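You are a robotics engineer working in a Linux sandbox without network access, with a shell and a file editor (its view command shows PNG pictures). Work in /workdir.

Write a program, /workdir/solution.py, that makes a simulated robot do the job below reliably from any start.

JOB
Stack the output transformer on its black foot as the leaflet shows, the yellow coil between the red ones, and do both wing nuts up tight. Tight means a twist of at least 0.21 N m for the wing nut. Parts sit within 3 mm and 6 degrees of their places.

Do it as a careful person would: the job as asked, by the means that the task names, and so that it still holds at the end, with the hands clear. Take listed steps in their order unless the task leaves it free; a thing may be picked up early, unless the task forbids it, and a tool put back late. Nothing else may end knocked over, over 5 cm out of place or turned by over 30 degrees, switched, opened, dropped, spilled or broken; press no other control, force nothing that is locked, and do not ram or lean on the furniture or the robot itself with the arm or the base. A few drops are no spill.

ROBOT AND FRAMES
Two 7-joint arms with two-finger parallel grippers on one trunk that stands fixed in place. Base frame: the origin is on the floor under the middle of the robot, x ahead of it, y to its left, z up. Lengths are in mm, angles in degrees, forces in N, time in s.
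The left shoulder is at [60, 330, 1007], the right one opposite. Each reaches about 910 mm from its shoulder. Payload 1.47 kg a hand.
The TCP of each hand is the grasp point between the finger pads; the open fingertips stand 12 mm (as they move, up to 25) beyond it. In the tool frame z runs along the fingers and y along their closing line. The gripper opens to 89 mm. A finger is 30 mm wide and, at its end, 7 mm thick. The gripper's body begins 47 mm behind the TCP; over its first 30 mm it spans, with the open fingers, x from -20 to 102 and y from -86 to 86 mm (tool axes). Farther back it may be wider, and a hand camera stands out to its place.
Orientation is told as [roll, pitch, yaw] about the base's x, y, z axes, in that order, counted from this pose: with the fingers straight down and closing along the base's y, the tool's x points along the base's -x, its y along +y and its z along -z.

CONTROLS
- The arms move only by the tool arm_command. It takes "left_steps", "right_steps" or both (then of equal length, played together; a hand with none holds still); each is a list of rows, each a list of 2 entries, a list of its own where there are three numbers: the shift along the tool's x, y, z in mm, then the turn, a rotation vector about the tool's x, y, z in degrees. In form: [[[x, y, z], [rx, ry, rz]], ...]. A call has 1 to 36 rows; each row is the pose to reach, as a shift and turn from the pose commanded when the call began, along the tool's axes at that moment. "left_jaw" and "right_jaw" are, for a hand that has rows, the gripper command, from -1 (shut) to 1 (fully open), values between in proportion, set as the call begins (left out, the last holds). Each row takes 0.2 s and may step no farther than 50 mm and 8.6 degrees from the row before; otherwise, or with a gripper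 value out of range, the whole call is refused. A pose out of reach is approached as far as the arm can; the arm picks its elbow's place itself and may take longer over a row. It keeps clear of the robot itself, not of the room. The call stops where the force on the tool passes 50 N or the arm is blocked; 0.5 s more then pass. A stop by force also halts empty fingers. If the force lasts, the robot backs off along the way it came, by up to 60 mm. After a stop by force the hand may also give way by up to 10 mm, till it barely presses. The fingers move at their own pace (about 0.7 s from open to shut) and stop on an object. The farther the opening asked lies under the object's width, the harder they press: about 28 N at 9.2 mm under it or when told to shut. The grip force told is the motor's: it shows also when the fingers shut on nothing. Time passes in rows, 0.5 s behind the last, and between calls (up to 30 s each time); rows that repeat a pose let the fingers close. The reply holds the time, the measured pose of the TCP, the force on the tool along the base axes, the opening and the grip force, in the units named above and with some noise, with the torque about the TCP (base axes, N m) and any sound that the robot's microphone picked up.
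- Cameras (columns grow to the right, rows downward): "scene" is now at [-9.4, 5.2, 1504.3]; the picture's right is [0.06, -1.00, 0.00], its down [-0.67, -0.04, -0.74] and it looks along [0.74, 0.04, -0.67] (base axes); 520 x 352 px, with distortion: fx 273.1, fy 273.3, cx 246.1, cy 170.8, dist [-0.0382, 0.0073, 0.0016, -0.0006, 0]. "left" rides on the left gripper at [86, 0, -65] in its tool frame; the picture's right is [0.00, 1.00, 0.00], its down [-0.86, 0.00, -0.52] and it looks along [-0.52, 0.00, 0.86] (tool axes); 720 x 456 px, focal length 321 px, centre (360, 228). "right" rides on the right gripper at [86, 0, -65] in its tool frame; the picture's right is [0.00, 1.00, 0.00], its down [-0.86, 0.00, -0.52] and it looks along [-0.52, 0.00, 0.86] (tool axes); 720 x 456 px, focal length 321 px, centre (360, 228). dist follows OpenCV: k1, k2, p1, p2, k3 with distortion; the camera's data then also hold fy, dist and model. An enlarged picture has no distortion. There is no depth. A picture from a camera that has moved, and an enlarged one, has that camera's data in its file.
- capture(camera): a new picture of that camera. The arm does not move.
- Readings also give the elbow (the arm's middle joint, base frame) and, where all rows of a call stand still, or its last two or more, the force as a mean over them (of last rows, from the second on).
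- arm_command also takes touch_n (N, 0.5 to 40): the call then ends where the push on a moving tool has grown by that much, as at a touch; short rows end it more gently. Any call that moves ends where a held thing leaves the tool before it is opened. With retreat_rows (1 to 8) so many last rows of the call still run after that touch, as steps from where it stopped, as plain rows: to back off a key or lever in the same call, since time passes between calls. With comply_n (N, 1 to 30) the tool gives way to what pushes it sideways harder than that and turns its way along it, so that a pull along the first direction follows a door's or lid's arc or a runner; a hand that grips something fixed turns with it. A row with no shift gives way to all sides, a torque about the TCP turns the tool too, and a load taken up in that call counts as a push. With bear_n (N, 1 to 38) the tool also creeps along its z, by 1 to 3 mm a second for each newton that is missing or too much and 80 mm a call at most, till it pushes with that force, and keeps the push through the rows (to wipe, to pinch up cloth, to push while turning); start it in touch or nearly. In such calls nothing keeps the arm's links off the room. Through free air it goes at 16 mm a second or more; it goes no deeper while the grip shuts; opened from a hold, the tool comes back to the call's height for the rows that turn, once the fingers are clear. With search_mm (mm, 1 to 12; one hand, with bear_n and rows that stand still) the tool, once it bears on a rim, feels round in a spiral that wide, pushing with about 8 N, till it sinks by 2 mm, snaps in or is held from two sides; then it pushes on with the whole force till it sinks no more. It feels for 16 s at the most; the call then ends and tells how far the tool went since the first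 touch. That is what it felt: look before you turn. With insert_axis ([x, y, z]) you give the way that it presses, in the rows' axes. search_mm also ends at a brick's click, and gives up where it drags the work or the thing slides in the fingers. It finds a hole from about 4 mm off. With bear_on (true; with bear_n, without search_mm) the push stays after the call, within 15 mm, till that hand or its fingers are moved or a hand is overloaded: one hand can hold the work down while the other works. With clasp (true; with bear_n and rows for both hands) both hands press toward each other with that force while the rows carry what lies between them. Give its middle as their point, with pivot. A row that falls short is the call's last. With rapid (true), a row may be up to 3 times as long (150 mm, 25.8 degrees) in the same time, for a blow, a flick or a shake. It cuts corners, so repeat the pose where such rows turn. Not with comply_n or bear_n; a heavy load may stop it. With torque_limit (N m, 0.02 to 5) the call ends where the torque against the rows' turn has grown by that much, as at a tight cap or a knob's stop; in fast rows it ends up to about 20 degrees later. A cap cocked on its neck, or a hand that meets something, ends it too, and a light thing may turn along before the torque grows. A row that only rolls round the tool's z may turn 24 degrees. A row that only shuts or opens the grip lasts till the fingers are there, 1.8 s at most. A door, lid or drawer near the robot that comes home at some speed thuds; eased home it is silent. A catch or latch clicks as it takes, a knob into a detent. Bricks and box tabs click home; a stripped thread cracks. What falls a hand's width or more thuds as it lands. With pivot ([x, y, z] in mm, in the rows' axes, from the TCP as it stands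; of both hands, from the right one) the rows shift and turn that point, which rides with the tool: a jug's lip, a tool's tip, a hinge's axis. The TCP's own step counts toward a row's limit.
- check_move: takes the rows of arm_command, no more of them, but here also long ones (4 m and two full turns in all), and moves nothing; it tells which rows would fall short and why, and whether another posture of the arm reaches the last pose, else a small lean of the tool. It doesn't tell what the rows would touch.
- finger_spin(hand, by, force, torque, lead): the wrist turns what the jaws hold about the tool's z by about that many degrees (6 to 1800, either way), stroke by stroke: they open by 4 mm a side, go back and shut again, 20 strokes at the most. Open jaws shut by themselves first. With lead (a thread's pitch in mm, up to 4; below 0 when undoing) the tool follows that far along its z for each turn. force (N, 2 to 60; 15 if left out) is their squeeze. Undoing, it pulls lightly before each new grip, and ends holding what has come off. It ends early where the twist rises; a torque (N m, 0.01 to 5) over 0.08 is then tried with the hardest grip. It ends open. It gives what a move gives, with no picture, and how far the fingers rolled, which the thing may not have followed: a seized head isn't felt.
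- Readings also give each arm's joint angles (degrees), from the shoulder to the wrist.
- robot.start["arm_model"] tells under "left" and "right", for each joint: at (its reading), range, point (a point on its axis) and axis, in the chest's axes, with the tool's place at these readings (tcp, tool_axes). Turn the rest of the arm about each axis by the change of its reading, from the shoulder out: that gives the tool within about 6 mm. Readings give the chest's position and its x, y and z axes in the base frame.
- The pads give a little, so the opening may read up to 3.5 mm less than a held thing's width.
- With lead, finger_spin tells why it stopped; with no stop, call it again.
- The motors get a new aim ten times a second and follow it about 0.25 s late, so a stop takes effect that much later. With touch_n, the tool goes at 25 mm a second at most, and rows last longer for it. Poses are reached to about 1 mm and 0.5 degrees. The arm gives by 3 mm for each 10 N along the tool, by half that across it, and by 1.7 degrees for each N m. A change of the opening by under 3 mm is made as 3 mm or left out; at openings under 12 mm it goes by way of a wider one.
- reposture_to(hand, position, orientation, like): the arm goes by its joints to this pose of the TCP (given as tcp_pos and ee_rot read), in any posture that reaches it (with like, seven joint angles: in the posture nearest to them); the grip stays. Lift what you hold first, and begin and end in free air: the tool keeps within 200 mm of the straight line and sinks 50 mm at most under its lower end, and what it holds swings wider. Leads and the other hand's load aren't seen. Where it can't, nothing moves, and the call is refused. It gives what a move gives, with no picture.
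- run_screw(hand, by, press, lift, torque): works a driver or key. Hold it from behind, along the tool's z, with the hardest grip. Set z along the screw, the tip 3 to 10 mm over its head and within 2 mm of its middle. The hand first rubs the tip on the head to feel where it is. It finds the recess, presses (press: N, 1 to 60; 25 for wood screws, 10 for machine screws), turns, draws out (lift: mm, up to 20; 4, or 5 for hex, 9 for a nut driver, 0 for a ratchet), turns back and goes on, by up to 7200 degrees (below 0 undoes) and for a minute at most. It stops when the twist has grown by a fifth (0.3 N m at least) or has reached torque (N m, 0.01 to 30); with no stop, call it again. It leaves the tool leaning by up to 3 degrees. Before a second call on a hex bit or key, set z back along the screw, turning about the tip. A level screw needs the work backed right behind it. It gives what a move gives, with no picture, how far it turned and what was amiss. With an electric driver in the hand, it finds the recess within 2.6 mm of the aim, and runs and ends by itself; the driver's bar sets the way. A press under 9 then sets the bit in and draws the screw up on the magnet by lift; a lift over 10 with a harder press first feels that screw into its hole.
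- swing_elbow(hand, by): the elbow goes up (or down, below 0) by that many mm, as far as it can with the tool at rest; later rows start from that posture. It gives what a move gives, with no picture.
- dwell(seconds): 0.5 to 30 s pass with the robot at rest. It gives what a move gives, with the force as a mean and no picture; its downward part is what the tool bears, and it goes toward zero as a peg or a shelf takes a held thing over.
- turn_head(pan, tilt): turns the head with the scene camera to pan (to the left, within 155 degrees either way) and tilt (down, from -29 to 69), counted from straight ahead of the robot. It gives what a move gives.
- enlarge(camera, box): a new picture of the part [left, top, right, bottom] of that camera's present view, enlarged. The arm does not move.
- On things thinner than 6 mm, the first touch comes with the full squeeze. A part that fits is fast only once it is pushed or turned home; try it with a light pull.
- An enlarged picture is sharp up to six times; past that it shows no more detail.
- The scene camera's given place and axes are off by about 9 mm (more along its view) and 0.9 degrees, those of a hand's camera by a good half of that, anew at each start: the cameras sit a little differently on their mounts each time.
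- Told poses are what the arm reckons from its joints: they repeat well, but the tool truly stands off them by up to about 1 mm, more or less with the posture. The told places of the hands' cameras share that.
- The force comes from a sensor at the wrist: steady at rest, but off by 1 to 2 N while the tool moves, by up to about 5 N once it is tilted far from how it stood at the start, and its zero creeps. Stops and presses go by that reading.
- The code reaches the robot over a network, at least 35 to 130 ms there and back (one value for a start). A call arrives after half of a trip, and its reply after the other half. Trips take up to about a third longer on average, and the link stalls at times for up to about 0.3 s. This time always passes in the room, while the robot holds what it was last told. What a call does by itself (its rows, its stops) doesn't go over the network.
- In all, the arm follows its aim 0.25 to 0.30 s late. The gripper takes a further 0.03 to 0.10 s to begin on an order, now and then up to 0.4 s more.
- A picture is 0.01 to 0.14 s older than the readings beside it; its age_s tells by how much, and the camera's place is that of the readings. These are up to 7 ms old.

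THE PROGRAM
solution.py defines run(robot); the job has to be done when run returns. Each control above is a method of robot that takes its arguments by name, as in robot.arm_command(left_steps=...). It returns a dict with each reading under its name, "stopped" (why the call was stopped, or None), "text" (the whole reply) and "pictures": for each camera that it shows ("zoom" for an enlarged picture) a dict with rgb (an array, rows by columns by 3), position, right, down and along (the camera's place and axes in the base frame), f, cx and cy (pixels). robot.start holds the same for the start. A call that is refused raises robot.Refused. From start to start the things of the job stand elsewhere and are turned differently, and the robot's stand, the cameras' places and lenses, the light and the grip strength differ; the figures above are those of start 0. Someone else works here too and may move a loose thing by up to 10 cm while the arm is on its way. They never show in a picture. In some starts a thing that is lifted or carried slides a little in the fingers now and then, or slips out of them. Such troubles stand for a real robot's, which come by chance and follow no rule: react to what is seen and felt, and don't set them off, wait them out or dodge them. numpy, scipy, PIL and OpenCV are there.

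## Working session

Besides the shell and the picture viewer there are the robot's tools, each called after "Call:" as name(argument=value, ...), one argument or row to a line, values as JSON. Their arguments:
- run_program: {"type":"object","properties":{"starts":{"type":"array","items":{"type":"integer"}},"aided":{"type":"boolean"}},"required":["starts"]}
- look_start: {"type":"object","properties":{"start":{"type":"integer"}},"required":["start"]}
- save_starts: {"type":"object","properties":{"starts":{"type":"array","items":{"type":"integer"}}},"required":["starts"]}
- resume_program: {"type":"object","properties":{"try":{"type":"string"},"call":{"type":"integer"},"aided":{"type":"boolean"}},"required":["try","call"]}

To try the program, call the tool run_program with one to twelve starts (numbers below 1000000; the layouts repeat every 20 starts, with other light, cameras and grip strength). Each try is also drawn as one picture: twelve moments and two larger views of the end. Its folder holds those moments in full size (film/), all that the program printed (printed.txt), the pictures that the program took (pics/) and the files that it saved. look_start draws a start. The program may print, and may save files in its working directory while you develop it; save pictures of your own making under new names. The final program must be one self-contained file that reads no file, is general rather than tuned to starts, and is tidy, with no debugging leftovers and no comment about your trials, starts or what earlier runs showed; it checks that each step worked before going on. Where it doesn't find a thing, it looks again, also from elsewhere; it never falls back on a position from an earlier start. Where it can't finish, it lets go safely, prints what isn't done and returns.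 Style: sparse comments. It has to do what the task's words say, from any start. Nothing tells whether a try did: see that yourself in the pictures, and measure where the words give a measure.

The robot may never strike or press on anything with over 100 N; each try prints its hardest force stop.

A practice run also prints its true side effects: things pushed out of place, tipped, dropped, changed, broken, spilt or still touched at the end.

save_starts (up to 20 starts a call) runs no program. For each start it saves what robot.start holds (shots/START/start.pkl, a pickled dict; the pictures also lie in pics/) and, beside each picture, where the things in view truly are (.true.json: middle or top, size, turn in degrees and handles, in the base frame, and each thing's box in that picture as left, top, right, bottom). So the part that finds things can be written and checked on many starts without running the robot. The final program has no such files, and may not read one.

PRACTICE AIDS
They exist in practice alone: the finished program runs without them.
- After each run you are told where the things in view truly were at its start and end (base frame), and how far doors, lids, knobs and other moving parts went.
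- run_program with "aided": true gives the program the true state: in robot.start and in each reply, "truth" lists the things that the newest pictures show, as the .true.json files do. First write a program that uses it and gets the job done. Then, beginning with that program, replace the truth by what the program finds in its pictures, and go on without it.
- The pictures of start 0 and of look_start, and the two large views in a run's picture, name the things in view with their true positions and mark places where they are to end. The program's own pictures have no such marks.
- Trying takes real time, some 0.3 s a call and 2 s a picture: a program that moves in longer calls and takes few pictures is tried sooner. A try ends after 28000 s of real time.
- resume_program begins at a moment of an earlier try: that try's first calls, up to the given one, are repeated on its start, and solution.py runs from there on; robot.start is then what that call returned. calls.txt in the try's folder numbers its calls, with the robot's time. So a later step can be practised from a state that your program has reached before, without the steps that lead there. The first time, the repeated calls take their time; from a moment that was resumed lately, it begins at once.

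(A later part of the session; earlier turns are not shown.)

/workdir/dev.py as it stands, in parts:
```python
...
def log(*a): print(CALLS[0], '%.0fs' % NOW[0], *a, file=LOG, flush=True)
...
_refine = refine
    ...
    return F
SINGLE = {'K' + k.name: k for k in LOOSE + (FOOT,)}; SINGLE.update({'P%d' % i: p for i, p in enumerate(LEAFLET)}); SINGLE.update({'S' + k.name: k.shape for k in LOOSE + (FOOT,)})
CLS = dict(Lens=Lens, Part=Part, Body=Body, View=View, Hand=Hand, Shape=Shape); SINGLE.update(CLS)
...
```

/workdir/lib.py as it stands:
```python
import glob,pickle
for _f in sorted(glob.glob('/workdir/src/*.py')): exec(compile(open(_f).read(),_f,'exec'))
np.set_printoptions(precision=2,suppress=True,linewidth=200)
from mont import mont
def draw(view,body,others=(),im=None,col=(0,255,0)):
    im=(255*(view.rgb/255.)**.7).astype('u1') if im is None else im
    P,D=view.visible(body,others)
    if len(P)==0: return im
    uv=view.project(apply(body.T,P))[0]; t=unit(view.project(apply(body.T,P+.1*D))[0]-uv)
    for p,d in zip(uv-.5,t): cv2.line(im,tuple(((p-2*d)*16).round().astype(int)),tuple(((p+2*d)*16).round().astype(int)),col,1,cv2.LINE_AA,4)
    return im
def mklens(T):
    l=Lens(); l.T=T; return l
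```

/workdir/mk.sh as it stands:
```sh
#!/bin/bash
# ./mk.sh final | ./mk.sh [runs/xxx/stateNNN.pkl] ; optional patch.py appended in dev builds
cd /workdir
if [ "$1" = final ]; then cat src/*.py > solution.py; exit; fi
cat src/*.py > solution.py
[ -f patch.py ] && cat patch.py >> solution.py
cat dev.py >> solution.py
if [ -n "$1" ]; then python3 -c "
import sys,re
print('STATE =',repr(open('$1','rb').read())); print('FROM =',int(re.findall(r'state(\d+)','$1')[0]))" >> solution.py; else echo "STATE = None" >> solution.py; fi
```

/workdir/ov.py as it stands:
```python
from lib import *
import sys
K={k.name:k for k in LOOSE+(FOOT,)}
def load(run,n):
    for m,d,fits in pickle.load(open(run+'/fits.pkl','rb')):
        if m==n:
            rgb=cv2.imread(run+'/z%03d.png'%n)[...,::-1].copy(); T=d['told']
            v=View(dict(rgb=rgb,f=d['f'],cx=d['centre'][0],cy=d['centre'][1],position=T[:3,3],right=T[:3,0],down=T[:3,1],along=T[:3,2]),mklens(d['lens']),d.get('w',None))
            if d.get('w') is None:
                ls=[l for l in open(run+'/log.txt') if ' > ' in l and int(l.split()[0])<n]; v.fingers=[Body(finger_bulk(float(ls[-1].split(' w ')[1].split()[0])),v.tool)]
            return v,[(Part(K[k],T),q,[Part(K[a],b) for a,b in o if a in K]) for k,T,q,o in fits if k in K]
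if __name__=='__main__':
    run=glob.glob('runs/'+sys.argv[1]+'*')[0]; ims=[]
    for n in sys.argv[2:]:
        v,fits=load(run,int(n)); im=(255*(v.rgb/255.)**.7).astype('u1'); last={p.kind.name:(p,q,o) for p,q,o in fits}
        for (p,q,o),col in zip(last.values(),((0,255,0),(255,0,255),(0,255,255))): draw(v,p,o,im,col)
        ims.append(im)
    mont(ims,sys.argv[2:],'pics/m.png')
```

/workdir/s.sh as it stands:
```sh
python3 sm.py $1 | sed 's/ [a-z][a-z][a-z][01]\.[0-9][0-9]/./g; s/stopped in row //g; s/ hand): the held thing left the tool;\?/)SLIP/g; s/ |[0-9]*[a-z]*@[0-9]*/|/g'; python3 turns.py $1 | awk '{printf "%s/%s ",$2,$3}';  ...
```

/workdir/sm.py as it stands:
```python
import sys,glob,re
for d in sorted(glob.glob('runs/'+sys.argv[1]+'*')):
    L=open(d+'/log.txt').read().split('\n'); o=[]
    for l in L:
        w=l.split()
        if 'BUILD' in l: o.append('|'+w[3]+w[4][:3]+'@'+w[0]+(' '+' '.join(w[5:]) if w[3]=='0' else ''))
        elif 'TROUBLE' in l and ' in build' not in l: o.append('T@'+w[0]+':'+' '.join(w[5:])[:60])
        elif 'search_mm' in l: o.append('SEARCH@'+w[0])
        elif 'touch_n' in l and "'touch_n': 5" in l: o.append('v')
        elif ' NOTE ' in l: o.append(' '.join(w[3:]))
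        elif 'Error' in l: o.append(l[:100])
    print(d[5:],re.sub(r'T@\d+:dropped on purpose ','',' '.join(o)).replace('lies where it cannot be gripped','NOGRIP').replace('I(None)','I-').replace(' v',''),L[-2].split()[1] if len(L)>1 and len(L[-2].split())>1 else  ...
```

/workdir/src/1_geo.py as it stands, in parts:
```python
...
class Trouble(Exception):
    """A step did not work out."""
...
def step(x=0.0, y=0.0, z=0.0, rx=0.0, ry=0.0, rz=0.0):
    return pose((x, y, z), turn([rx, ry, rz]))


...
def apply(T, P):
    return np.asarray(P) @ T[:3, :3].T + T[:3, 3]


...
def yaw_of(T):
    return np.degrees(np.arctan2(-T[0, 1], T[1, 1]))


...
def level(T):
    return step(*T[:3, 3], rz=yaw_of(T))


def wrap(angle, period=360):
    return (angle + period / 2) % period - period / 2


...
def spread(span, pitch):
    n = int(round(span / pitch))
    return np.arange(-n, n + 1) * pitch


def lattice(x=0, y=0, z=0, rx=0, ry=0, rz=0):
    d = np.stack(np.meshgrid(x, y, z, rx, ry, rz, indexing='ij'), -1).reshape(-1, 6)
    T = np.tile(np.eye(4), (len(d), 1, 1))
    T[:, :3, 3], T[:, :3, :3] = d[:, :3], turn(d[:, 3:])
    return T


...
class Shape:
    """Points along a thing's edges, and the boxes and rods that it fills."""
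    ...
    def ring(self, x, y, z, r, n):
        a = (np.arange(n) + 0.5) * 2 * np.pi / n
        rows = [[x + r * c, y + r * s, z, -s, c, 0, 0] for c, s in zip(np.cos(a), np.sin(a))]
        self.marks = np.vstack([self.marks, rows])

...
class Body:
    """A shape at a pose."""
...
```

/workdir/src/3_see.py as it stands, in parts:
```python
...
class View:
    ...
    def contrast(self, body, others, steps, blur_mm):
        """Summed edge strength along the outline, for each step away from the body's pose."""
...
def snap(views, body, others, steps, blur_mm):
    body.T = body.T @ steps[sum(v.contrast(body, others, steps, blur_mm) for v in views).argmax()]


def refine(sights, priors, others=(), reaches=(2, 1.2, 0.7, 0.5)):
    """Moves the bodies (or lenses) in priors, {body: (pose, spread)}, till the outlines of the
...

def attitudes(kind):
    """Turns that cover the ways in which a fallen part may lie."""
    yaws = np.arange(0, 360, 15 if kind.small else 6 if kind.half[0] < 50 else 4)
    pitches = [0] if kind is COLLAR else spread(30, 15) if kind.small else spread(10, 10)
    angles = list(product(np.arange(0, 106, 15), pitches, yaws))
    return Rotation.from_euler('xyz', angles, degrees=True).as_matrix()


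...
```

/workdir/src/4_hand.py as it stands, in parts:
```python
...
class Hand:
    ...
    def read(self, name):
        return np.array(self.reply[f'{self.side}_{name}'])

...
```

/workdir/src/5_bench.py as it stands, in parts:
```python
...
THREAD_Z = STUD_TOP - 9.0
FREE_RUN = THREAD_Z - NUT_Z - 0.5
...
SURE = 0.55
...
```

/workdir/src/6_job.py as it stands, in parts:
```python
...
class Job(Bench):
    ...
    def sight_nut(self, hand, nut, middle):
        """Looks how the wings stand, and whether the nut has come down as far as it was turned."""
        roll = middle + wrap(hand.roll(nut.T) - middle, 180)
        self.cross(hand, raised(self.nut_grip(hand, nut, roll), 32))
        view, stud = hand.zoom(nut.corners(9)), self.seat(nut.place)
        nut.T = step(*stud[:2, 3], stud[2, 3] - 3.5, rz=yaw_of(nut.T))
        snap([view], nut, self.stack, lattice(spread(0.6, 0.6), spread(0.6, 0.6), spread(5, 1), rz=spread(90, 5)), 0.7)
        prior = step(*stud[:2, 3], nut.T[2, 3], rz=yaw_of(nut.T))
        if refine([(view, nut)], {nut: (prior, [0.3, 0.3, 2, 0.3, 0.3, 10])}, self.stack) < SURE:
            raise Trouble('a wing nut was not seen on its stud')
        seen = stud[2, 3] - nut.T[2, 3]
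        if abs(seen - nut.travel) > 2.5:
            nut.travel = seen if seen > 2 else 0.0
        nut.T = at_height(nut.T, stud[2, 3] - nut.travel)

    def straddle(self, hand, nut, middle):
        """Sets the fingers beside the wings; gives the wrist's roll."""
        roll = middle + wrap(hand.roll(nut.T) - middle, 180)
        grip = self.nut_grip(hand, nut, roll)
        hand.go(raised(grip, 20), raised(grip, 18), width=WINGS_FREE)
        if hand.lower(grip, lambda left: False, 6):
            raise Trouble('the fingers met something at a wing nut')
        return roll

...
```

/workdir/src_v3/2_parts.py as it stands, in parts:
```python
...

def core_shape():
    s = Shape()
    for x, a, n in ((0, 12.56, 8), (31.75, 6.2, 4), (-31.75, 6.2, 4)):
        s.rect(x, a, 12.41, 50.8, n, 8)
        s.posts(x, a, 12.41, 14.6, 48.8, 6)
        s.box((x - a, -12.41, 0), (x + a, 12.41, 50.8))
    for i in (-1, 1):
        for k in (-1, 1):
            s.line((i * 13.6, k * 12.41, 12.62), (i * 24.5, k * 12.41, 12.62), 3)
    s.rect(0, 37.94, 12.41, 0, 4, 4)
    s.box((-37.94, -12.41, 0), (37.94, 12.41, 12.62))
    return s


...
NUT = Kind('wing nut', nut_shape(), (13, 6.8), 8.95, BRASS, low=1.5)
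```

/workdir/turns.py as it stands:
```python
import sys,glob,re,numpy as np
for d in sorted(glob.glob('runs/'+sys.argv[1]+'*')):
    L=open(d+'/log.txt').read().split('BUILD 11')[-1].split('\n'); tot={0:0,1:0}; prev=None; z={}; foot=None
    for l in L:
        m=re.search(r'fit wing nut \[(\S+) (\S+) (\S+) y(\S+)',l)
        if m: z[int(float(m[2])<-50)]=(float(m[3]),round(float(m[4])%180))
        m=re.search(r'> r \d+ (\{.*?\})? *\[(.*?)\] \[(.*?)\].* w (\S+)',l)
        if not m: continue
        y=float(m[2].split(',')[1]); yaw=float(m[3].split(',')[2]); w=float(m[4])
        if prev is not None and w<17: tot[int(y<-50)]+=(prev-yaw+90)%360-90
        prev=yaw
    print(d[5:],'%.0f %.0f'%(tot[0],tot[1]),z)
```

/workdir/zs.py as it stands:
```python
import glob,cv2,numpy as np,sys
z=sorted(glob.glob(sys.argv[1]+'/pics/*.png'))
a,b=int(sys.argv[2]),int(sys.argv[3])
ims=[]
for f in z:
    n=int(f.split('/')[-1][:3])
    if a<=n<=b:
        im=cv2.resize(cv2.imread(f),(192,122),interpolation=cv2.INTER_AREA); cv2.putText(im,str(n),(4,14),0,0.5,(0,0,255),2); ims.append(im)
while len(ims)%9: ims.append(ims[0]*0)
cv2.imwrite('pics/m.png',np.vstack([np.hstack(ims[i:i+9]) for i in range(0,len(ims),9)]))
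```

```bash
cd /workdir && python3 ov.py 053_start79 408 425 && grep -n "fit wing nut\|NOTE" runs/053_start79/log.txt | tail -24 | cut -c1-100
```

```text
414:318 574s   NOTE R
417:321 581s      fit wing nut [695.3 2.9 845.3 y136.3 t0.2] 0.71 z321
423:326 594s   NOTE t
426:329 599s      fit wing nut [694.9 -104.9 845.3 y134.0 t0.1] 0.80 z329
432:334 613s   NOTE t
435:337 620s      fit wing nut [695.9 2.8 844.0 y-165.5 t0.1] 0.72 z337
461:362 652s   NOTE t
464:365 660s      fit wing nut [695.7 -105.2 843.8 y-168.0 t0.1] 0.77 z365
490:390 694s   NOTE t
493:393 702s      fit wing nut [695.8 2.8 845.5 y159.7 t0.1] 0.89 z393
506:405 716s   NOTE T
509:408 718s      fit wing nut [695.6 -104.8 843.4 y137.5 t0.1] 0.47 z408
514:412 723s      fit wing nut [695.4 2.6 845.4 y-26.1 t0.2] 0.65 z412
525:422 735s   NOTE T
528:425 738s      fit wing nut [695.5 -104.8 844.1 y137.5 t0.1] 0.53 z425
538:434 749s   NOTE I(0.87,2)
540:436 756s      fit wing nut [695.3 -105.2 845.6 y-38.0 t0.1] 0.82 z436
566:461 788s   NOTE t
569:464 791s      fit wing nut [694.9 -105.0 845.1 y-59.7 t0.2] 0.85 z464
583:477 806s   NOTE T
586:480 809s      fit wing nut [695.8 3.2 846.5 y-29.7 t0.1] 0.84 z480
597:490 821s   NOTE T
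600:493 824s      fit wing nut [694.9 -104.7 845.5 y-66.5 t0.1] 0.85 z493
611:503 836s   NOTE T
```

View /workdir/pics/m.png

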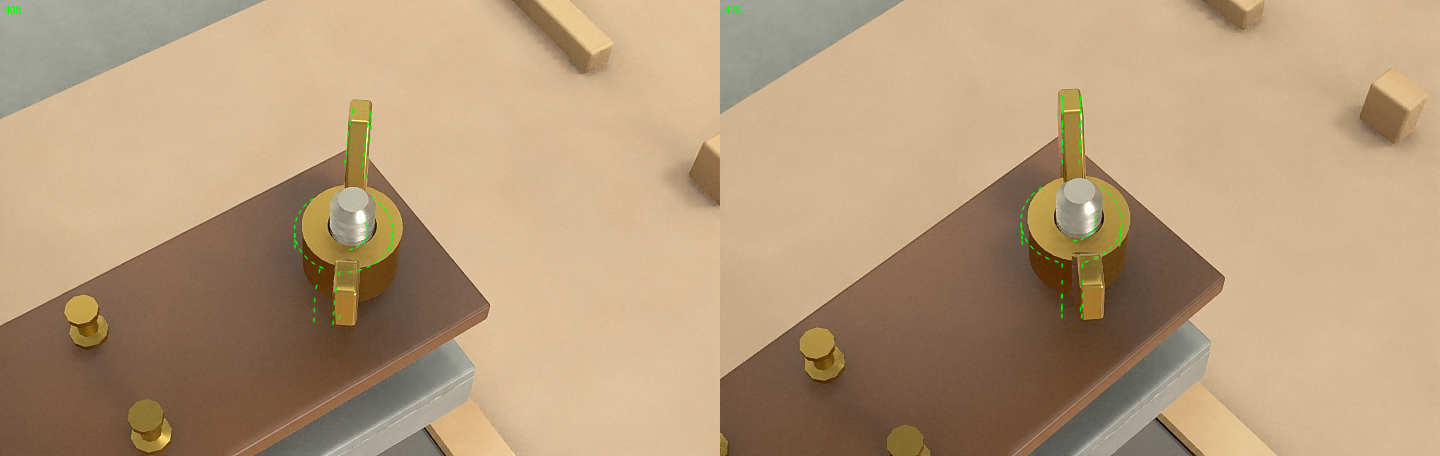

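```bash
cd /workdir && python3 - <<'E'
import re
p='src/2_parts.py'; s=open(p).read()
s=s.replace('''def core_shape():''','''def stud_tip():
    s = Shape()
    s.ring(0, 0, 0, 1.98, 24)
    return s


def core_shape():''')
open(p,'w').write(s)
p='src/3_see.py'; s=open(p).read()
s=s.replace('''def attitudes(kind):''','''def fit_screwed(view, nut, others):
    """Fits a nut on its stud; gives the share, and how far the stud's tip stands out of the nut."""
    snap([view], nut, others, lattice(spread(1.6, 0.8), spread(1.6, 0.8), spread(5, 1), rz=spread(90, 5)), 0.7)
    share = refine([(view, nut)], {nut: (nut.T, [1, 1, 2, 0.3, 0.3, 10])}, others)
    tip, heights = Body(stud_tip(), level(nut.T) @ step(z=NUT.height)), np.arange(-1, 8, 0.2)
    return share, heights[view.contrast(tip, (), lattice(z=heights), 0.15).argmax()]


def attitudes(kind):''')
open(p,'w').write(s)
p='src/6_job.py'; s=open(p).read()
a=s.index("        snap([view], nut, self.stack, lattice(spread(0.6"); b=s.index("    def straddle")
s=s[:a]+'''        share, seen = fit_screwed(view, nut, self.stack)
        if share < SURE:
            raise Trouble('a wing nut was not seen on its stud')
        if abs(min(seen, FREE_RUN) - min(nut.travel, FREE_RUN)) > 2:
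            nut.travel = seen if seen > 0.5 else 0.0
        nut.T = step(*stud[:2, 3], stud[2, 3] - nut.travel, rz=yaw_of(nut.T))

'''+s[b:]
open(p,'w').write(s)
E
cat > t17.py <<'E'
from ov import *
import time
rows=pickle.load(open('t15.pkl','rb')); out=[]; t0=time.time()
for run,n,k,old,N,F in rows:
    v,fits=load(run,n); nut,q,o=[f for f in fits if f[0].kind is NUT][-1]
    x=54*np.sign(apply(inv(F),N[:3,3])[0]); stud=F@step(x,0,THREAD_Z)
    nut.T=step(*stud[:2,3],stud[2,3]-3.5,rz=yaw_of(N)-20)
    sh,seen=fit_screwed(v,nut,o)
    out.append((k>=2,q,sh,seen,wrap(yaw_of(nut.T)-yaw_of(N),180),norm((nut.T-stud)[:2,3]),stud[2,3]-nut.T[2,3]))
    if k<2 and abs(seen)>1 or k>=2 and abs(seen-6.1)>1.2 or sh<0.65 or abs(out[-1][4])>3: print(run,n,k,np.array(out[-1]))
out=np.array(out); print((time.time()-t0)/len(out))
for st in 0,1:
    for c in range(1,7): print(st,c,np.percentile(out[out[:,0]==st,c],[0,1,5,25,50,75,95,99,100]))
E
python3 t17.py
```

```text
runs/053_start79 408 2 [1.   0.47 0.93 6.   6.32 1.79 5.85]
runs/053_start79 425 2 [1.   0.53 0.91 6.   6.01 1.5  6.1 ]
runs/053_start87 244 1 [ 0.    0.86  0.9   5.2  -0.    0.29  4.95]
runs/053_start87 252 1 [ 0.    0.78  0.85  4.8  -0.99  0.45  5.52]
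runs/053_start87 268 1 [ 0.    0.87  0.89  4.6  -0.01  0.15  4.37]
runs/053_start87 284 2 [ 1.    0.82  0.8  -0.2  -0.26  0.59 -0.91]
0.4755208622825249
0 1 [0.75 0.76 0.81 0.85 0.87 0.9  0.93 0.95 0.96]
0 2 [0.75 0.75 0.79 0.85 0.87 0.89 0.93 0.94 0.94]
0 3 [-0.2  -0.2  -0.2  -0.2  -0.   -0.    0.2   4.91  5.2 ]
0 4 [-1.06 -1.01 -0.44 -0.15 -0.01  0.04  0.16  0.47  0.53]
0 5 [0.03 0.03 0.06 0.21 0.53 0.97 1.32 1.41 1.51]
0 6 [-1.61 -1.45 -1.03 -0.33  0.17  0.94  2.28  5.11  5.52]
1 1 [0.47 0.69 0.81 0.85 0.88 0.91 0.94 0.96 0.97]
1 2 [0.68 0.72 0.79 0.85 0.88 0.91 0.95 0.97 0.97]
1 3 [-0.2   5.34  5.4   5.8   5.8   6.    6.2   6.2   6.4 ]
1 4 [-1.58 -0.65 -0.32 -0.02  0.03  0.14  0.45  1.18  6.32]
1 5 [0.08 0.15 0.24 0.5  0.82 1.09 1.37 1.65 1.79]
1 6 [-0.91  3.24  3.93  5.14  5.82  6.54  7.52  7.82  7.99]
```

```bash
cd /workdir && python3 zs.py runs/062_start404 200 345
```

```text
(no output)
```

View /workdir/pics/m.png

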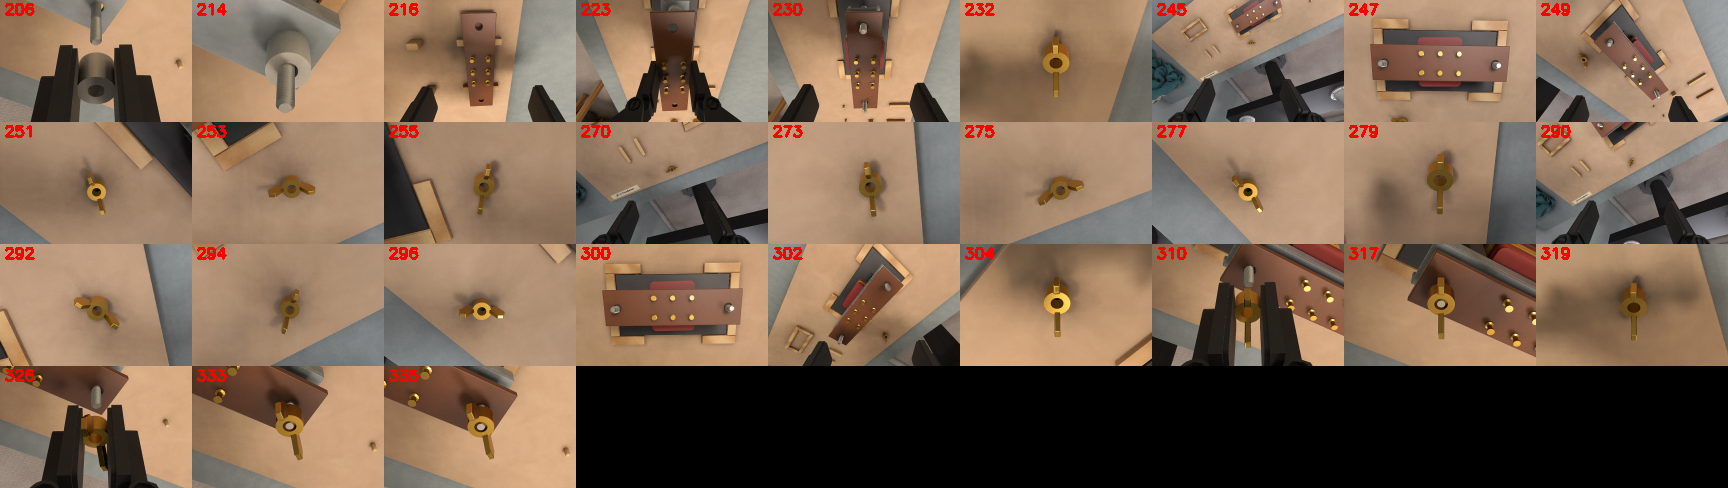

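```bash
cd /workdir && grep -h "felt" runs/061*/log.txt | cut -c1-150 | sed 's/^[0-9]* [0-9]*s *//' ; cat t13.py | head -50; echo ------; cat t14.py | head -50
```

```text
felt 756.9 right mount [-2.29  0.1   4.47] bias [0.05 0.64 0.06] lens [  4.43   0.49 -17.22  -0.09  -0.27  -0.2 ]
felt 757.4 left mount [0.27 0.04 0.48] bias [0.05 0.68 0.14] lens [ 3.37  5.55 -0.35 -0.2   0.1  -0.39]
felt 756.9 right mount [ 0.37 -0.18  0.16] bias [-0.37  0.87  0.16] lens [-0.14  3.17 -1.23 -0.14  0.07 -0.02]
felt 756.8 left mount [0.17 0.14 0.53] bias [-0.4   0.88  0.28] lens [ 0.72 -3.24 -2.62 -0.06 -0.05  0.11]
felt 756.9 right mount [ 0.31 -0.    0.  ] bias [ 0.03  0.69 -0.1 ] lens [-0.84  0.1  -5.09 -0.09 -0.15  0.25]
felt 756.7 left mount [1.   0.03 0.95] bias [-0.2   0.93 -0.16] lens [ 3.56  7.83  1.24 -0.25 -0.13 -0.49]
felt 756.7 right mount [-0.07 -0.06  0.74] bias [-0.27  0.6  -0.16] lens [  1.17  -1.83 -12.91  -0.03  -0.16  -0.15]
felt 757.0 left mount [-1.75 -0.08  3.84] bias [-0.47  0.63 -0.22] lens [  1.27  -3.7  -16.38  -0.01   0.15   0.06]
felt 757.3 right mount [ 2.18 -0.15  1.21] bias [ 0.49 -0.52  0.01] lens [-0.05  8.16 -0.82 -0.11 -0.17 -0.03]
felt 756.5 left mount [ 0.25 -0.15  0.35] bias [ 0.59 -0.54  0.15] lens [-3.58  1.81 14.98 -0.   -0.19 -0.58]
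felt 756.8 right mount [0.38 0.01 0.16] bias [-1.01  0.05 -0.07] lens [-0.46 -1.92  1.23  0.02 -0.08 -0.05]
felt 756.8 left mount [-2.23 -0.01  4.77] bias [-0.98  0.01  0.15] lens [ -1.9    3.03 -17.54  -0.18   0.26   0.47]
felt 757.3 right mount [ 3.5  -0.21  1.85] bias [ 0.66 -0.36 -0.09] lens [ 6.4   9.77  5.02 -0.16 -0.09  0.23]
felt 756.5 left mount [0.2  0.01 0.44] bias [ 0.64 -0.31  0.06] lens [-2.48 -5.64  0.25 -0.05  0.14  0.44]
felt 757.9 right mount [ 2.93 -0.02  1.52] bias [-0.08 -0.5  -0.11] lens [ 1.46  8.98 -5.94 -0.15 -0.29 -0.07]
felt 757.3 left mount [ 0.22 -0.03  0.6 ] bias [-0.31 -0.77 -0.11] lens [ 0.5   6.09 -0.52 -0.12  0.08  0.02]
felt 756.8 right mount [-0.8  -0.05  2.38] bias [ 0.45 -1.18 -0.02] lens [ -3.13  -0.83 -14.51   0.02  -0.13   0.23]
felt 758.2 left mount [ 0.27 -0.1   0.6 ] bias [-0.02 -0.92 -0.13] lens [-2.66 -3.52  7.61  0.12  0.1   0.24]
felt 756.0 right mount [0.25 0.03 0.06] bias [-0.94 -0.22 -0.19] lens [ 4.17 -7.72 -0.09  0.09  0.1  -0.13]
felt 756.7 left mount [-1.22 -0.02  3.13] bias [-1.23 -0.    0.07] lens [  5.62   4.84 -15.52  -0.15   0.03   0.22]
felt 757.3 right mount [0.3  0.12 0.18] bias [-0.5   0.14  0.24] lens [-0.39 -3.85  0.45  0.14 -0.07  0.24]
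felt 757.0 left mount [-1.31  0.18  2.95] bias [-0.8   0.27  0.2 ] lens [  0.47   3.22 -15.47  -0.16   0.16  -0.32]
felt 756.0 right mount [ 0.38 -0.02  0.23] bias [ 0.89  0.3  -0.18] lens [ 1.53  4.55  4.98 -0.11 -0.24 -0.55]
felt 756.4 left mount [-1.82 -0.04  4.42] bias [ 0.79  0.13 -0.09] lens [ -2.77  -5.18 -16.97   0.    -0.37  -0.49]
from lib import *
import sys,re
for d in sorted(glob.glob('runs/'+sys.argv[1]+'*')):
    try: P=pickle.load(open(d+'/fits.pkl','rb'))
    except Exception: continue
    reads={}
    for l in open(d+'/log.txt'):
        m=re.match(r'(\d+) \S+ +> ([lr]) \d+ (\{.*?\})? *\[(.*?)\] \[(.*?)\] F',l)
        if m: reads[int(m[1])]=(m[2],np.array(eval(m[4])),np.array(eval(m[5])))
    out={'l':[],'r':[]}
    for n,v,_ in P:
        if n-1 in reads:
            s,p,r=reads[n-1]; T=v['told']@inv(MOUNT); o=T[:3,3]-p
            R=Rotation.from_euler('xyz',r,degrees=True).as_matrix()@DOWN
            out[s].append(np.r_[o,o@T[:3,:3],turn_of(inv(pose(R=R))@T),n,r[1:]])
    if len(sys.argv)>2:
        for o in out[sys.argv[2]][:25]: print(o.round(1))
    else: print(d[5:],*[(s,np.median(o,0)[:3].round(1).tolist(),np.median(o,0)[3:9].round(1).tolist()) for s,o in out.items() if o])
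------
from lib import *
for f in sorted(glob.glob('shots/*/start.pkl'),key=lambda f:int(f.split('/')[1])):
    s=pickle.load(open(f,'rb')); o=[]
    for side in ('left','right'):
        p=s['pictures'][side]; told=framed(p['position'],[p[k] for k in ('right','down','along')])
        R=Rotation.from_euler('xyz',s[side+'_ee_rot'],degrees=True).as_matrix()@DOWN
        tool=pose(s[side+'_tcp_pos'],R); m=s['arm_model'][side]
        chest=framed(s['chest position'],s['chest axes']); model=chest@framed(m['tcp'],m['tool_axes'])
        d=step_of(inv(tool)@told@inv(MOUNT)); e=step_of(inv(model)@told@inv(MOUNT))
        o.append(' '.join('%5.1f'%v for v in d)+' |'+' '.join('%5.1f'%v for v in e[:3]))
    print(f.split('/')[1].rjust(3),' || '.join(o),s['chest position'])
```

```bash
cd /workdir && python3 - <<'E'
s=open('dev.py').read()
if '_screwed' not in s:
    s=s.replace("SINGLE = {'K'","""_screwed = fit_screwed
def fit_screwed(view, nut, others):
    z = nut.T[2, 3] + 3.5; xy = nut.T[:2, 3].copy(); r = _screwed(view, nut, others); b = Body(nut.shape, step(*xy, nut.T[2, 3], rz=yaw_of(nut.T)))
    _refine([(view, b)], {b: (b.T, [0.3, 0.3, 2, 0.3, 0.3, 10])}, [o for o in others if o is not nut])
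    log('     screwed seen %.1f count %.2f old %.1f side %.1f' % (r[1], nut.travel, z - b.T[2, 3], norm(nut.T[:2, 3] - xy))); return r
SINGLE = {'K'""",1)
    open('dev.py','w').write(s)
E
ls patch.py 2>/dev/null; ./mk.sh && python3 -c "import ast;ast.parse(open('solution.py').read())"
```

```text
(no output)
```

Call:
run_program(
  starts=[402,401,406,352,404,79],
)

```text
start 402: the program ran to its end; ended at 787 s after 455 calls; force stops 0; side effects: none; picture: runs/063_start402/film.png
truly, at the start (base frame, mm): three-legged iron core middle [756.0, 170.0, 782.0], turned -90.0 degrees; red coil middle [706.0, 305.0, 763.0], turned -90.0 degrees; yellow coil middle [788.0, 305.0, 763.0], turned -90.0 degrees; red coil middle [624.0, 305.0, 763.0], turned -90.0 degrees; iron bar middle [656.0, 170.0, 771.0], turned -90.0 degrees; steel clamp channel middle [711.0, -260.0, 768.0], turned -90.0 degrees; terminal strip middle [781.0, -260.0, 770.0], turned -90.0 degrees; white collar middle [641.0, -230.0, 764.0], turned -90.0 degrees; white collar middle [641.0, -290.0, 764.0], turned -90.0 degrees; wing nut middle [691.0, -410.0, 766.0], turned -20.0 degrees; wing nut middle [771.0, -410.0, 766.0], turned 10.0 degrees
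truly, at the end (base frame, mm): three-legged iron core middle [696.0, -51.0, 786.0], turned -91.0 degrees; red coil middle [696.0, -51.0, 780.0], turned -91.0 degrees; yellow coil middle [697.0, -51.0, 792.0], turned -90.0 degrees; red coil middle [697.0, -51.0, 804.0], turned -91.0 degrees; iron bar middle [696.0, -51.0, 818.0], turned -90.0 degrees; steel clamp channel middle [697.0, -51.0, 821.0], turned -91.0 degrees; terminal strip middle [697.0, -50.0, 846.0], turned -91.0 degrees; white collar middle [697.0, 4.0, 834.0], turned -61.0 degrees; wing nut middle [695.0, -105.0, 854.0], turned -67.0 degrees; wing nut middle [697.0, 3.0, 854.0], turned -34.0 degrees; teal t-shirt middle [684.0, 491.0, 789.0], its own corners (two of the hem, then the upper outer ends) [[692.0, 398.0, 748.0], [665.0, 502.0, 747.0], [813.0, 411.0, 757.0], [624.0, 422.0, 746.0]], the middle of its top edge [716.0, 602.0, 750.0], 12% lying open; folded teal t-shirt middle [707.0, -633.0, 774.0], turned -89.0 degrees; folded teal t-shirt middle [713.0, -628.0, 754.0], turned -91.0 degrees; transformer foot middle [696.0, -51.0, 808.0], turned -91.0 degrees; transformer board middle [686.0, -50.0, 758.0], turned -90.0 degrees

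start 401: the program ran to its end; ended at 780 s after 439 calls; force stops 0; side effects: none; picture: runs/063_start401/film.png
truly, at the start (base frame, mm): three-legged iron core middle [756.0, 170.0, 782.0], turned -90.0 degrees; red coil middle [706.0, 305.0, 763.0], turned -90.0 degrees; yellow coil middle [788.0, 305.0, 763.0], turned -90.0 degrees; red coil middle [624.0, 305.0, 763.0], turned -90.0 degrees; iron bar middle [656.0, 170.0, 771.0], turned -90.0 degrees; steel clamp channel middle [711.0, -260.0, 768.0], turned -90.0 degrees; terminal strip middle [781.0, -260.0, 770.0], turned -90.0 degrees; white collar middle [641.0, -230.0, 764.0], turned -90.0 degrees; white collar middle [641.0, -290.0, 764.0], turned -90.0 degrees; wing nut middle [691.0, -410.0, 766.0], turned -20.0 degrees; wing nut middle [771.0, -410.0, 766.0], turned 10.0 degrees
truly, at the end (base frame, mm): three-legged iron core middle [696.0, -51.0, 786.0], turned -91.0 degrees; red coil middle [696.0, -51.0, 780.0], turned -90.0 degrees; yellow coil middle [697.0, -51.0, 792.0], turned -90.0 degrees; red coil middle [696.0, -51.0, 804.0], turned -90.0 degrees; iron bar middle [696.0, -50.0, 818.0], turned -90.0 degrees; steel clamp channel middle [697.0, -51.0, 821.0], turned -91.0 degrees; terminal strip middle [697.0, -51.0, 846.0], turned -90.0 degrees; wing nut middle [697.0, 3.0, 854.0], turned -27.0 degrees; wing nut middle [695.0, -105.0, 854.0], turned -59.0 degrees; teal t-shirt middle [684.0, 491.0, 789.0], its own corners (two of the hem, then the upper outer ends) [[692.0, 398.0, 748.0], [665.0, 502.0, 747.0], [813.0, 411.0, 757.0], [624.0, 422.0, 746.0]], the middle of its top edge [716.0, 602.0, 750.0], 12% lying open; folded teal t-shirt middle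 [707.0, -633.0, 774.0], turned -89.0 degrees; folded teal t-shirt middle [713.0, -628.0, 754.0], turned -91.0 degrees; transformer foot middle [696.0, -51.0, 808.0], turned -91.0 degrees; transformer board middle [686.0, -50.0, 758.0], turned -90.0 degrees

start 406: the program ran to its end; ended at 783 s after 437 calls; force stops 0; side effects: none; picture: runs/063_start406/film.png
truly, at the start (base frame, mm): three-legged iron core middle [756.0, 170.0, 782.0], turned -90.0 degrees; red coil middle [706.0, 305.0, 763.0], turned -90.0 degrees; yellow coil middle [788.0, 305.0, 763.0], turned -90.0 degrees; red coil middle [624.0, 305.0, 763.0], turned -90.0 degrees; iron bar middle [656.0, 170.0, 771.0], turned -90.0 degrees; steel clamp channel middle [711.0, -260.0, 768.0], turned -90.0 degrees; terminal strip middle [781.0, -260.0, 770.0], turned -90.0 degrees; white collar middle [641.0, -230.0, 764.0], turned -90.0 degrees; white collar middle [641.0, -290.0, 764.0], turned -90.0 degrees; wing nut middle [691.0, -410.0, 766.0], turned -20.0 degrees; wing nut middle [771.0, -410.0, 766.0], turned 10.0 degrees; teal t-shirt middle [684.0, 491.0, 789.0], its own corners (two of the hem, then the upper outer ends) [[692.0, 398.0, 748.0], [665.0, 502.0, 747.0], [813.0, 411.0, 757.0], [624.0, 422.0, 746.0]], the middle of its top edge [716.0, 602.0, 750.0], 12% lying open
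truly, at the end (base frame, mm): three-legged iron core middle [696.0, -51.0, 786.0], turned -91.0 degrees; red coil middle [696.0, -52.0, 780.0], turned -91.0 degrees; yellow coil middle [696.0, -51.0, 792.0], turned -91.0 degrees; red coil middle [695.0, -52.0, 804.0], turned -91.0 degrees; iron bar middle [696.0, -51.0, 818.0], turned -91.0 degrees; steel clamp channel middle [696.0, -51.0, 821.0], turned -91.0 degrees; terminal strip middle [696.0, -51.0, 846.0], turned -90.0 degrees; wing nut middle [696.0, 3.0, 854.0], turned -27.0 degrees; teal t-shirt middle [684.0, 491.0, 789.0], its own corners (two of the hem, then the upper outer ends) [[692.0, 398.0, 748.0], [665.0, 502.0, 747.0], [813.0, 411.0, 757.0], [624.0, 422.0, 746.0]], the middle of its top edge [716.0, 602.0, 750.0], 12% lying open; folded teal t-shirt middle [707.0, -633.0, 774.0], turned -89.0 degrees; folded teal t-shirt middle [713.0, -628.0, 754.0], turned -91.0 degrees; transformer foot middle [696.0, -51.0, 808.0], turned -91.0 degrees; transformer board middle [686.0, -50.0, 758.0], turned -90.0 degrees

start 352: the program ran to its end; ended at 802 s after 465 calls; force stops 0; side effects: none; picture: runs/063_start352/film.png
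truly, at the start (base frame, mm): three-legged iron core middle [756.0, 170.0, 782.0], turned -90.0 degrees; red coil middle [706.0, 305.0, 763.0], turned -90.0 degrees; yellow coil middle [788.0, 305.0, 763.0], turned -90.0 degrees; red coil middle [624.0, 305.0, 763.0], turned -90.0 degrees; iron bar middle [656.0, 170.0, 771.0], turned -90.0 degrees; steel clamp channel middle [711.0, -260.0, 768.0], turned -90.0 degrees; terminal strip middle [781.0, -260.0, 770.0], turned -90.0 degrees; white collar middle [641.0, -230.0, 764.0], turned -90.0 degrees; white collar middle [641.0, -290.0, 764.0], turned -90.0 degrees; wing nut middle [771.0, -410.0, 766.0], turned 10.0 degrees; teal t-shirt middle [684.0, 491.0, 789.0], its own corners (two of the hem, then the upper outer ends) [[692.0, 398.0, 748.0], [665.0, 502.0, 747.0], [813.0, 411.0, 757.0], [624.0, 422.0, 746.0]], the middle of its top edge [716.0, 602.0, 750.0], 12% lying open
truly, at the end (base frame, mm): three-legged iron core middle [696.0, -51.0, 786.0], turned -91.0 degrees; red coil middle [696.0, -52.0, 780.0], turned -91.0 degrees; yellow coil middle [696.0, -52.0, 792.0], turned -90.0 degrees; red coil middle [697.0, -52.0, 804.0], turned -91.0 degrees; iron bar middle [696.0, -51.0, 818.0], turned -91.0 degrees; steel clamp channel middle [696.0, -50.0, 821.0], turned -91.0 degrees; terminal strip middle [697.0, -51.0, 846.0], turned -91.0 degrees; wing nut middle [695.0, -105.0, 854.0], turned -54.0 degrees; wing nut middle [697.0, 3.0, 854.0], turned -27.0 degrees; teal t-shirt middle [684.0, 491.0, 789.0], its own corners (two of the hem, then the upper outer ends) [[692.0, 398.0, 748.0], [665.0, 502.0, 747.0], [813.0, 411.0, 757.0], [624.0, 422.0, 746.0]], the middle of its top edge [716.0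, 602.0, 750.0], 12% lying open; folded teal t-shirt middle [707.0, -633.0, 774.0], turned -89.0 degrees; folded teal t-shirt middle [713.0, -628.0, 754.0], turned -91.0 degrees; transformer foot middle [696.0, -51.0, 808.0], turned -91.0 degrees; transformer board middle [686.0, -50.0, 758.0], turned -90.0 degrees

start 404: the program ran to its end; ended at 823 s after 453 calls; force stops 0; side effects: none; picture: runs/063_start404/film.png
truly, at the start (base frame, mm): three-legged iron core middle [756.0, 170.0, 782.0], turned -90.0 degrees; red coil middle [706.0, 305.0, 763.0], turned -90.0 degrees; yellow coil middle [788.0, 305.0, 763.0], turned -90.0 degrees; red coil middle [624.0, 305.0, 763.0], turned -90.0 degrees; iron bar middle [656.0, 170.0, 771.0], turned -90.0 degrees; steel clamp channel middle [711.0, -260.0, 768.0], turned -90.0 degrees; terminal strip middle [781.0, -260.0, 770.0], turned -90.0 degrees; white collar middle [641.0, -230.0, 764.0], turned -90.0 degrees; white collar middle [641.0, -290.0, 764.0], turned -90.0 degrees; wing nut middle [691.0, -410.0, 766.0], turned -20.0 degrees; wing nut middle [771.0, -410.0, 766.0], turned 10.0 degrees; teal t-shirt middle [684.0, 491.0, 789.0], its own corners (two of the hem, then the upper outer ends) [[692.0, 398.0, 748.0], [665.0, 502.0, 747.0], [813.0, 411.0, 757.0], [624.0, 422.0, 746.0]], the middle of its top edge [716.0, 602.0, 750.0], 12% lying open
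truly, at the end (base frame, mm): three-legged iron core middle [696.0, -51.0, 786.0], turned -90.0 degrees; red coil middle [696.0, -51.0, 780.0], turned -90.0 degrees; yellow coil middle [695.0, -50.0, 792.0], turned -90.0 degrees; red coil middle [696.0, -51.0, 804.0], turned -90.0 degrees; iron bar middle [696.0, -51.0, 818.0], turned -91.0 degrees; steel clamp channel middle [696.0, -51.0, 821.0], turned -90.0 degrees; terminal strip middle [697.0, -51.0, 846.0], turned -91.0 degrees; wing nut middle [696.0, 3.0, 854.0], turned -28.0 degrees; teal t-shirt middle [684.0, 491.0, 789.0], its own corners (two of the hem, then the upper outer ends) [[692.0, 398.0, 748.0], [665.0, 502.0, 747.0], [813.0, 411.0, 757.0], [624.0, 422.0, 746.0]], the middle of its top edge [716.0, 602.0, 750.0], 12% lying open; folded teal t-shirt middle [707.0, -633.0, 774.0], turned -89.0 degrees; folded teal t-shirt middle [713.0, -628.0, 754.0], turned -91.0 degrees; transformer foot middle [696.0, -51.0, 808.0], turned -91.0 degrees; transformer board middle [686.0, -50.0, 758.0], turned -90.0 degrees

start 79: the program ran to its end; ended at 717 s after 420 calls; force stops 0; side effects: none; picture: runs/063_start79/film.png
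truly, at the start (base frame, mm): three-legged iron core middle [756.0, 170.0, 782.0], turned -90.0 degrees; red coil middle [706.0, 305.0, 763.0], turned -90.0 degrees; yellow coil middle [788.0, 305.0, 763.0], turned -90.0 degrees; red coil middle [624.0, 305.0, 763.0], turned -90.0 degrees; iron bar middle [656.0, 170.0, 771.0], turned -90.0 degrees; steel clamp channel middle [711.0, -260.0, 768.0], turned -90.0 degrees; terminal strip middle [781.0, -260.0, 770.0], turned -90.0 degrees; white collar middle [641.0, -230.0, 764.0], turned -90.0 degrees; white collar middle [641.0, -290.0, 764.0], turned -90.0 degrees; transformer foot middle [696.0, -50.0, 808.0], turned -90.0 degrees; transformer board middle [686.0, -50.0, 758.0], turned -90.0 degrees; teal t-shirt middle [683.0, 492.0, 789.0], its own corners (two of the hem, then the upper outer ends) [[692.0, 398.0, 748.0], [664.0, 502.0, 747.0], [812.0, 411.0, 757.0], [624.0, 423.0, 746.0]], the middle of its top edge [716.0, 602.0, 750.0], 12% lying open
truly, at the end (base frame, mm): three-legged iron core middle [696.0, -50.0, 786.0], turned -90.0 degrees; red coil middle [695.0, -51.0, 780.0], turned -90.0 degrees; yellow coil middle [696.0, -51.0, 792.0], turned -90.0 degrees; red coil middle [696.0, -51.0, 804.0], turned -90.0 degrees; iron bar middle [696.0, -50.0, 818.0], turned -91.0 degrees; steel clamp channel middle [696.0, -49.0, 821.0], turned -91.0 degrees; terminal strip middle [697.0, -50.0, 846.0], turned -90.0 degrees; wing nut middle [695.0, -104.0, 854.0], turned -59.0 degrees; wing nut middle [697.0, 4.0, 854.0], turned -10.0 degrees; teal t-shirt middle [683.0, 492.0, 789.0], its own corners (two of the hem, then the upper outer ends) [[692.0, 398.0, 748.0], [664.0, 502.0, 747.0],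 [812.0, 411.0, 757.0], [624.0, 423.0, 746.0]], the middle of its top edge [716.0, 602.0, 750.0], 12% lying open; folded teal t-shirt middle [707.0, -632.0, 774.0], turned -89.0 degrees; folded teal t-shirt middle [713.0, -628.0, 754.0], turned -91.0 degrees; transformer foot middle [696.0, -50.0, 808.0], turned -91.0 degrees; transformer board middle [686.0, -50.0, 758.0], turned -90.0 degrees
```

```bash
cd /workdir && ./s.sh 063; echo; for d in runs/063*; do echo $d; grep -h "screwed" $d/log.txt | awk '{printf "%s/%s/%s/%s  ",$5,$7,$9,$11}'; echo; done
```

```text
063_start352 v|...........|||| T@102:4 (left)SLIP  I(0.88,1)||||| T@196:23 (right)SLIP I(0.96,0)|| R R t t t t T T T 802s
063_start401 v|.............|| T@64:the yellow coil is not where it was I(0.98,0)|||| SEARCH@145| SEARCH@160|| SEARCH@191|| R R t t t t T T T 780s
063_start402 v|...........||||| SEARCH@115| SEARCH@130||||| R R t t t t T t T T T 787s
063_start404 v|...........| T@59:14 (left)SLIP I(0.99,1)|||| SEARCH@144| SEARCH@159| SEARCH@174|||| R R t t t t T T T 823s
063_start406 v|...........| T@48:the red coil is not where it was I(0.95,0)|||| SEARCH@131| SEARCH@146| SEARCH@161|||| R R t t t t T T T 783s
063_start79 v|...........||||||| SEARCH@143|||| R R t t t t T T T 717s
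2313/2304 2315/2311 2340/2353 2316/2326 2318/2323 2315/2326 
runs/063_start352
-0.0/0.00/-0.5/1.0  -0.2/0.00/-1.3/1.0  5.4/5.76/4.5/1.0  5.8/5.76/4.4/1.3  5.8/6.14/5.1/1.1  6.0/6.15/5.0/0.4  5.8/6.22/4.2/1.3  6.0/6.22/4.7/1.0  5.8/6.28/3.5/1.3  
runs/063_start401
-0.0/0.00/-0.0/1.1  -0.2/0.00/-0.5/1.1  5.4/5.76/5.0/0.5  6.0/5.76/5.4/1.2  5.8/6.15/5.8/0.2  6.2/6.15/6.5/1.0  5.8/6.24/5.0/0.2  6.6/6.24/6.3/1.2  5.8/6.29/5.1/1.0  
runs/063_start402
-0.0/0.00/-0.1/0.9  -0.2/0.00/-0.3/0.7  5.4/5.76/4.7/0.3  5.8/5.76/5.1/0.2  5.8/6.15/5.5/1.1  6.0/6.15/6.3/0.8  5.8/6.24/4.5/0.9  6.0/6.28/6.0/1.0  5.6/6.29/4.5/0.3  6.0/6.33/5.6/1.1  5.6/6.35/4.5/0.6  
runs/063_start404
-0.0/0.00/-0.3/1.0  -0.2/0.00/-0.6/0.6  5.4/5.76/5.2/0.5  5.6/5.76/5.6/0.9  6.0/6.14/5.5/1.1  6.2/6.15/5.6/1.2  5.8/6.23/4.9/1.2  6.0/6.28/6.3/0.2  5.8/6.29/4.6/1.3  
runs/063_start406
-0.0/0.00/-0.1/0.7  -0.2/0.00/-0.4/0.6  5.2/5.76/4.5/0.7  5.6/5.76/4.8/0.2  5.8/6.15/5.4/1.0  6.0/6.15/5.2/1.0  5.8/6.24/4.5/1.2  6.2/6.28/5.5/0.5  5.8/6.30/4.5/0.4  
runs/063_start79
-0.0/0.00/-0.0/0.7  -0.2/0.00/-0.6/0.7  5.4/5.76/4.6/1.2  5.8/5.76/5.3/1.0  6.0/6.15/5.4/0.8  6.0/6.15/6.6/1.1  5.8/6.24/4.8/1.2  6.2/6.29/6.4/0.8  5.8/6.29/3.6/1.5  
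```

```bash
cd /workdir && for p in 053 054 061; do ./s.sh $p | cut -c1-210; echo; done
```

```text
053_start120 v|...........|||||| SEARCH@127| SEARCH@142|||| R R t t t t T T T 752s
053_start121 v|...........|||||| SEARCH@130| SEARCH@145|||| R R t t t t T T T 745s
053_start122 v|...........|||| T@90:13 (left)SLIP I(0.84,2)|| SEARCH@145| SEARCH@160|||| R R t t t t T T T 753s
053_start123 v|........... T@34:4 (left)SLIP  I- I(0.87,108) PUT I(0.83,0)| T@92:11 (left)SLIP I(0.93,0)| T@126:16 (left)SLIP I(0.98,0)||||||||| R R t t t t T T T 905s
053_start124 v|...........||| T@71:the red coil is not where it was I(0.99,1)||| SEARCH@140|||| SEARCH@200| R R t t t t T T T 785s
053_start125 v|...........|| T@57:the yellow coil is not where it was I(0.97,1)| T@84:the red coil is not where it was I(0.99,1)|| SEARCH@137| SEARCH@152|||| SEARCH@212| R R t t t t T T T 793s
053_start126 v|...........|||| T@90:the bar is not where it was I(0.94,1)|| SEARCH@145| SEARCH@160|||| R R t t t t T T T 789s
053_start127 v|...........|||||| SEARCH@127| SEARCH@142|||| R R t t t t T T T 770s
053_start79 v|...........||||| SEARCH@120|| SEARCH@149||| T@190:13 (right)SLIP I(0.95,0)| R R t t t t T T@408:a wing nut was not seen on its stud T T@425:a wing nut was not seen on its stud| I(0.87,2) t T T T 8
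053_start80 v|...........||||||||||| R R t t t t T T T 716s
053_start87 v|...........||||||||||| R R R t t t t T T T 823s
053_start91 v|...........||||||| SEARCH@153|||| R R t t t t T T T 720s
2317/2309 2314/2320 2312/2316 2317/2306 2314/2310 2317/2322 2319/2320 2315/2326 2337/2373 2313/2309 2294/3057 2315/2320 

054_start128 v|...........|||||| SEARCH@129||| SEARCH@174|| R R t t t t T T T 742s
054_start129 v|...........||||||||||| R R t t t t T T T 699s
054_start130 v|............|||||| SEARCH@132||||| R R t t t t T T T 739s
054_start131 v|...........|| T@62:the yellow coil is not where it was I(0.99,0)||||||| SEARCH@191|| R R t t t t T T T 772s
054_start132 v|...........||||| T@109:5 (right)SLIP I(0.95,27) PUT I(0.93,0)|||| SEARCH@211| SEARCH@227| R R t t t t T T T 804s
054_start133 v|...........||||||| SEARCH@141|||| R R t t t t T t T T T 790s
054_start134 v|...........||||||| SEARCH@143|||| R R t t t t T T T 701s
054_start135 v|............||||||| SEARCH@144||| T@187:26 (right)SLIP I(0.95,0)| R R t t t t T T T 746s
054_start136 v|...........|| T@62:8 (left)SLIP  I(0.89,23) PUT I(0.97,1)||| SEARCH@151|||||| R R t t t t T t T T T 848s
054_start137 v|...........| T@52:6 (left)SLIP  I- I- T@71:the red coil is not where it was I(0.97,0)|| I(0.97,0)|||||||| R R t t t t T T T 825s
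054_start138 v|...........||||||| SEARCH@141|| SEARCH@172|| R R t t t t T t T T T 750s
054_start139 v|...........| T@43:the red coil is not where it was I(0.99,1)|||| SEARCH@124| SEARCH@139| SEARCH@154||| T@195:5 (right)SLIP I(0.94,1)| R R t t t t T T T 781s
2314/2311 2318/2311 2320/2322 2317/2330 2317/2309 2338/2338 2316/2312 2315/2317 2335/2348 2319/2325 2337/2335 2315/2307 

061_start141 v|.............||| T@75:the red coil is not where it was I(0.96,1)|| SEARCH@130||||| T@201:20 (right)SLIP I(0.95,1)| R R t t t t T T T 789s
061_start152 v|.............|| PUT I(0.96,0)||||||||| R R t t t t T T T 781s
061_start153 v|...........|||||| SEARCH@129||||| R R t t t t T T T 718s
061_start154 v|............|||||| SEARCH@131|||| SEARCH@191| R R t t t t T T T 755s
061_start209 v|...........|||||||||| SEARCH@194| R R t t t t T T T 721s
061_start325 v|...........|||||| SEARCH@129| SEARCH@144|||| R R t t t t T T T 725s
061_start331 v|...........|||||| SEARCH@134||||| R R t t t t T T T 734s
061_start335 v|............||||| SEARCH@122|| SEARCH@151|| T@177:30 (right)SLIP I(0.95,0)| T@219:4 (right)SLIP I(0.93,1) SEARCH@242| R R t t t t T T T 831s
061_start352 v|...........| SEARCH@59| SEARCH@79 SEARCH@80 SEARCH@88||||||||| R R t t t t T T R t t T T T 939s
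061_start359 v|..............||||| SEARCH@120|| SEARCH@149||| SEARCH@195| R R t t t t T t T T T 779s
061_start87 v|...........|| T@59:the yellow coil is not where it was I(0.98,0)||| T@122:5 (right)SLIP I(0.93,26) PUT I(0.92,0) SEARCH@164| SEARCH@179||||| R R t t t t T T T 853s
061_start93 v|...........||||||||||| R R t t t t T T T 727s
2316/2318 2316/2328 2316/2326 2319/2326 2340/2329 2315/2311 2313/2317 2316/2328 3009/2396 2338/2339 2321/2329 2319/2314 
```

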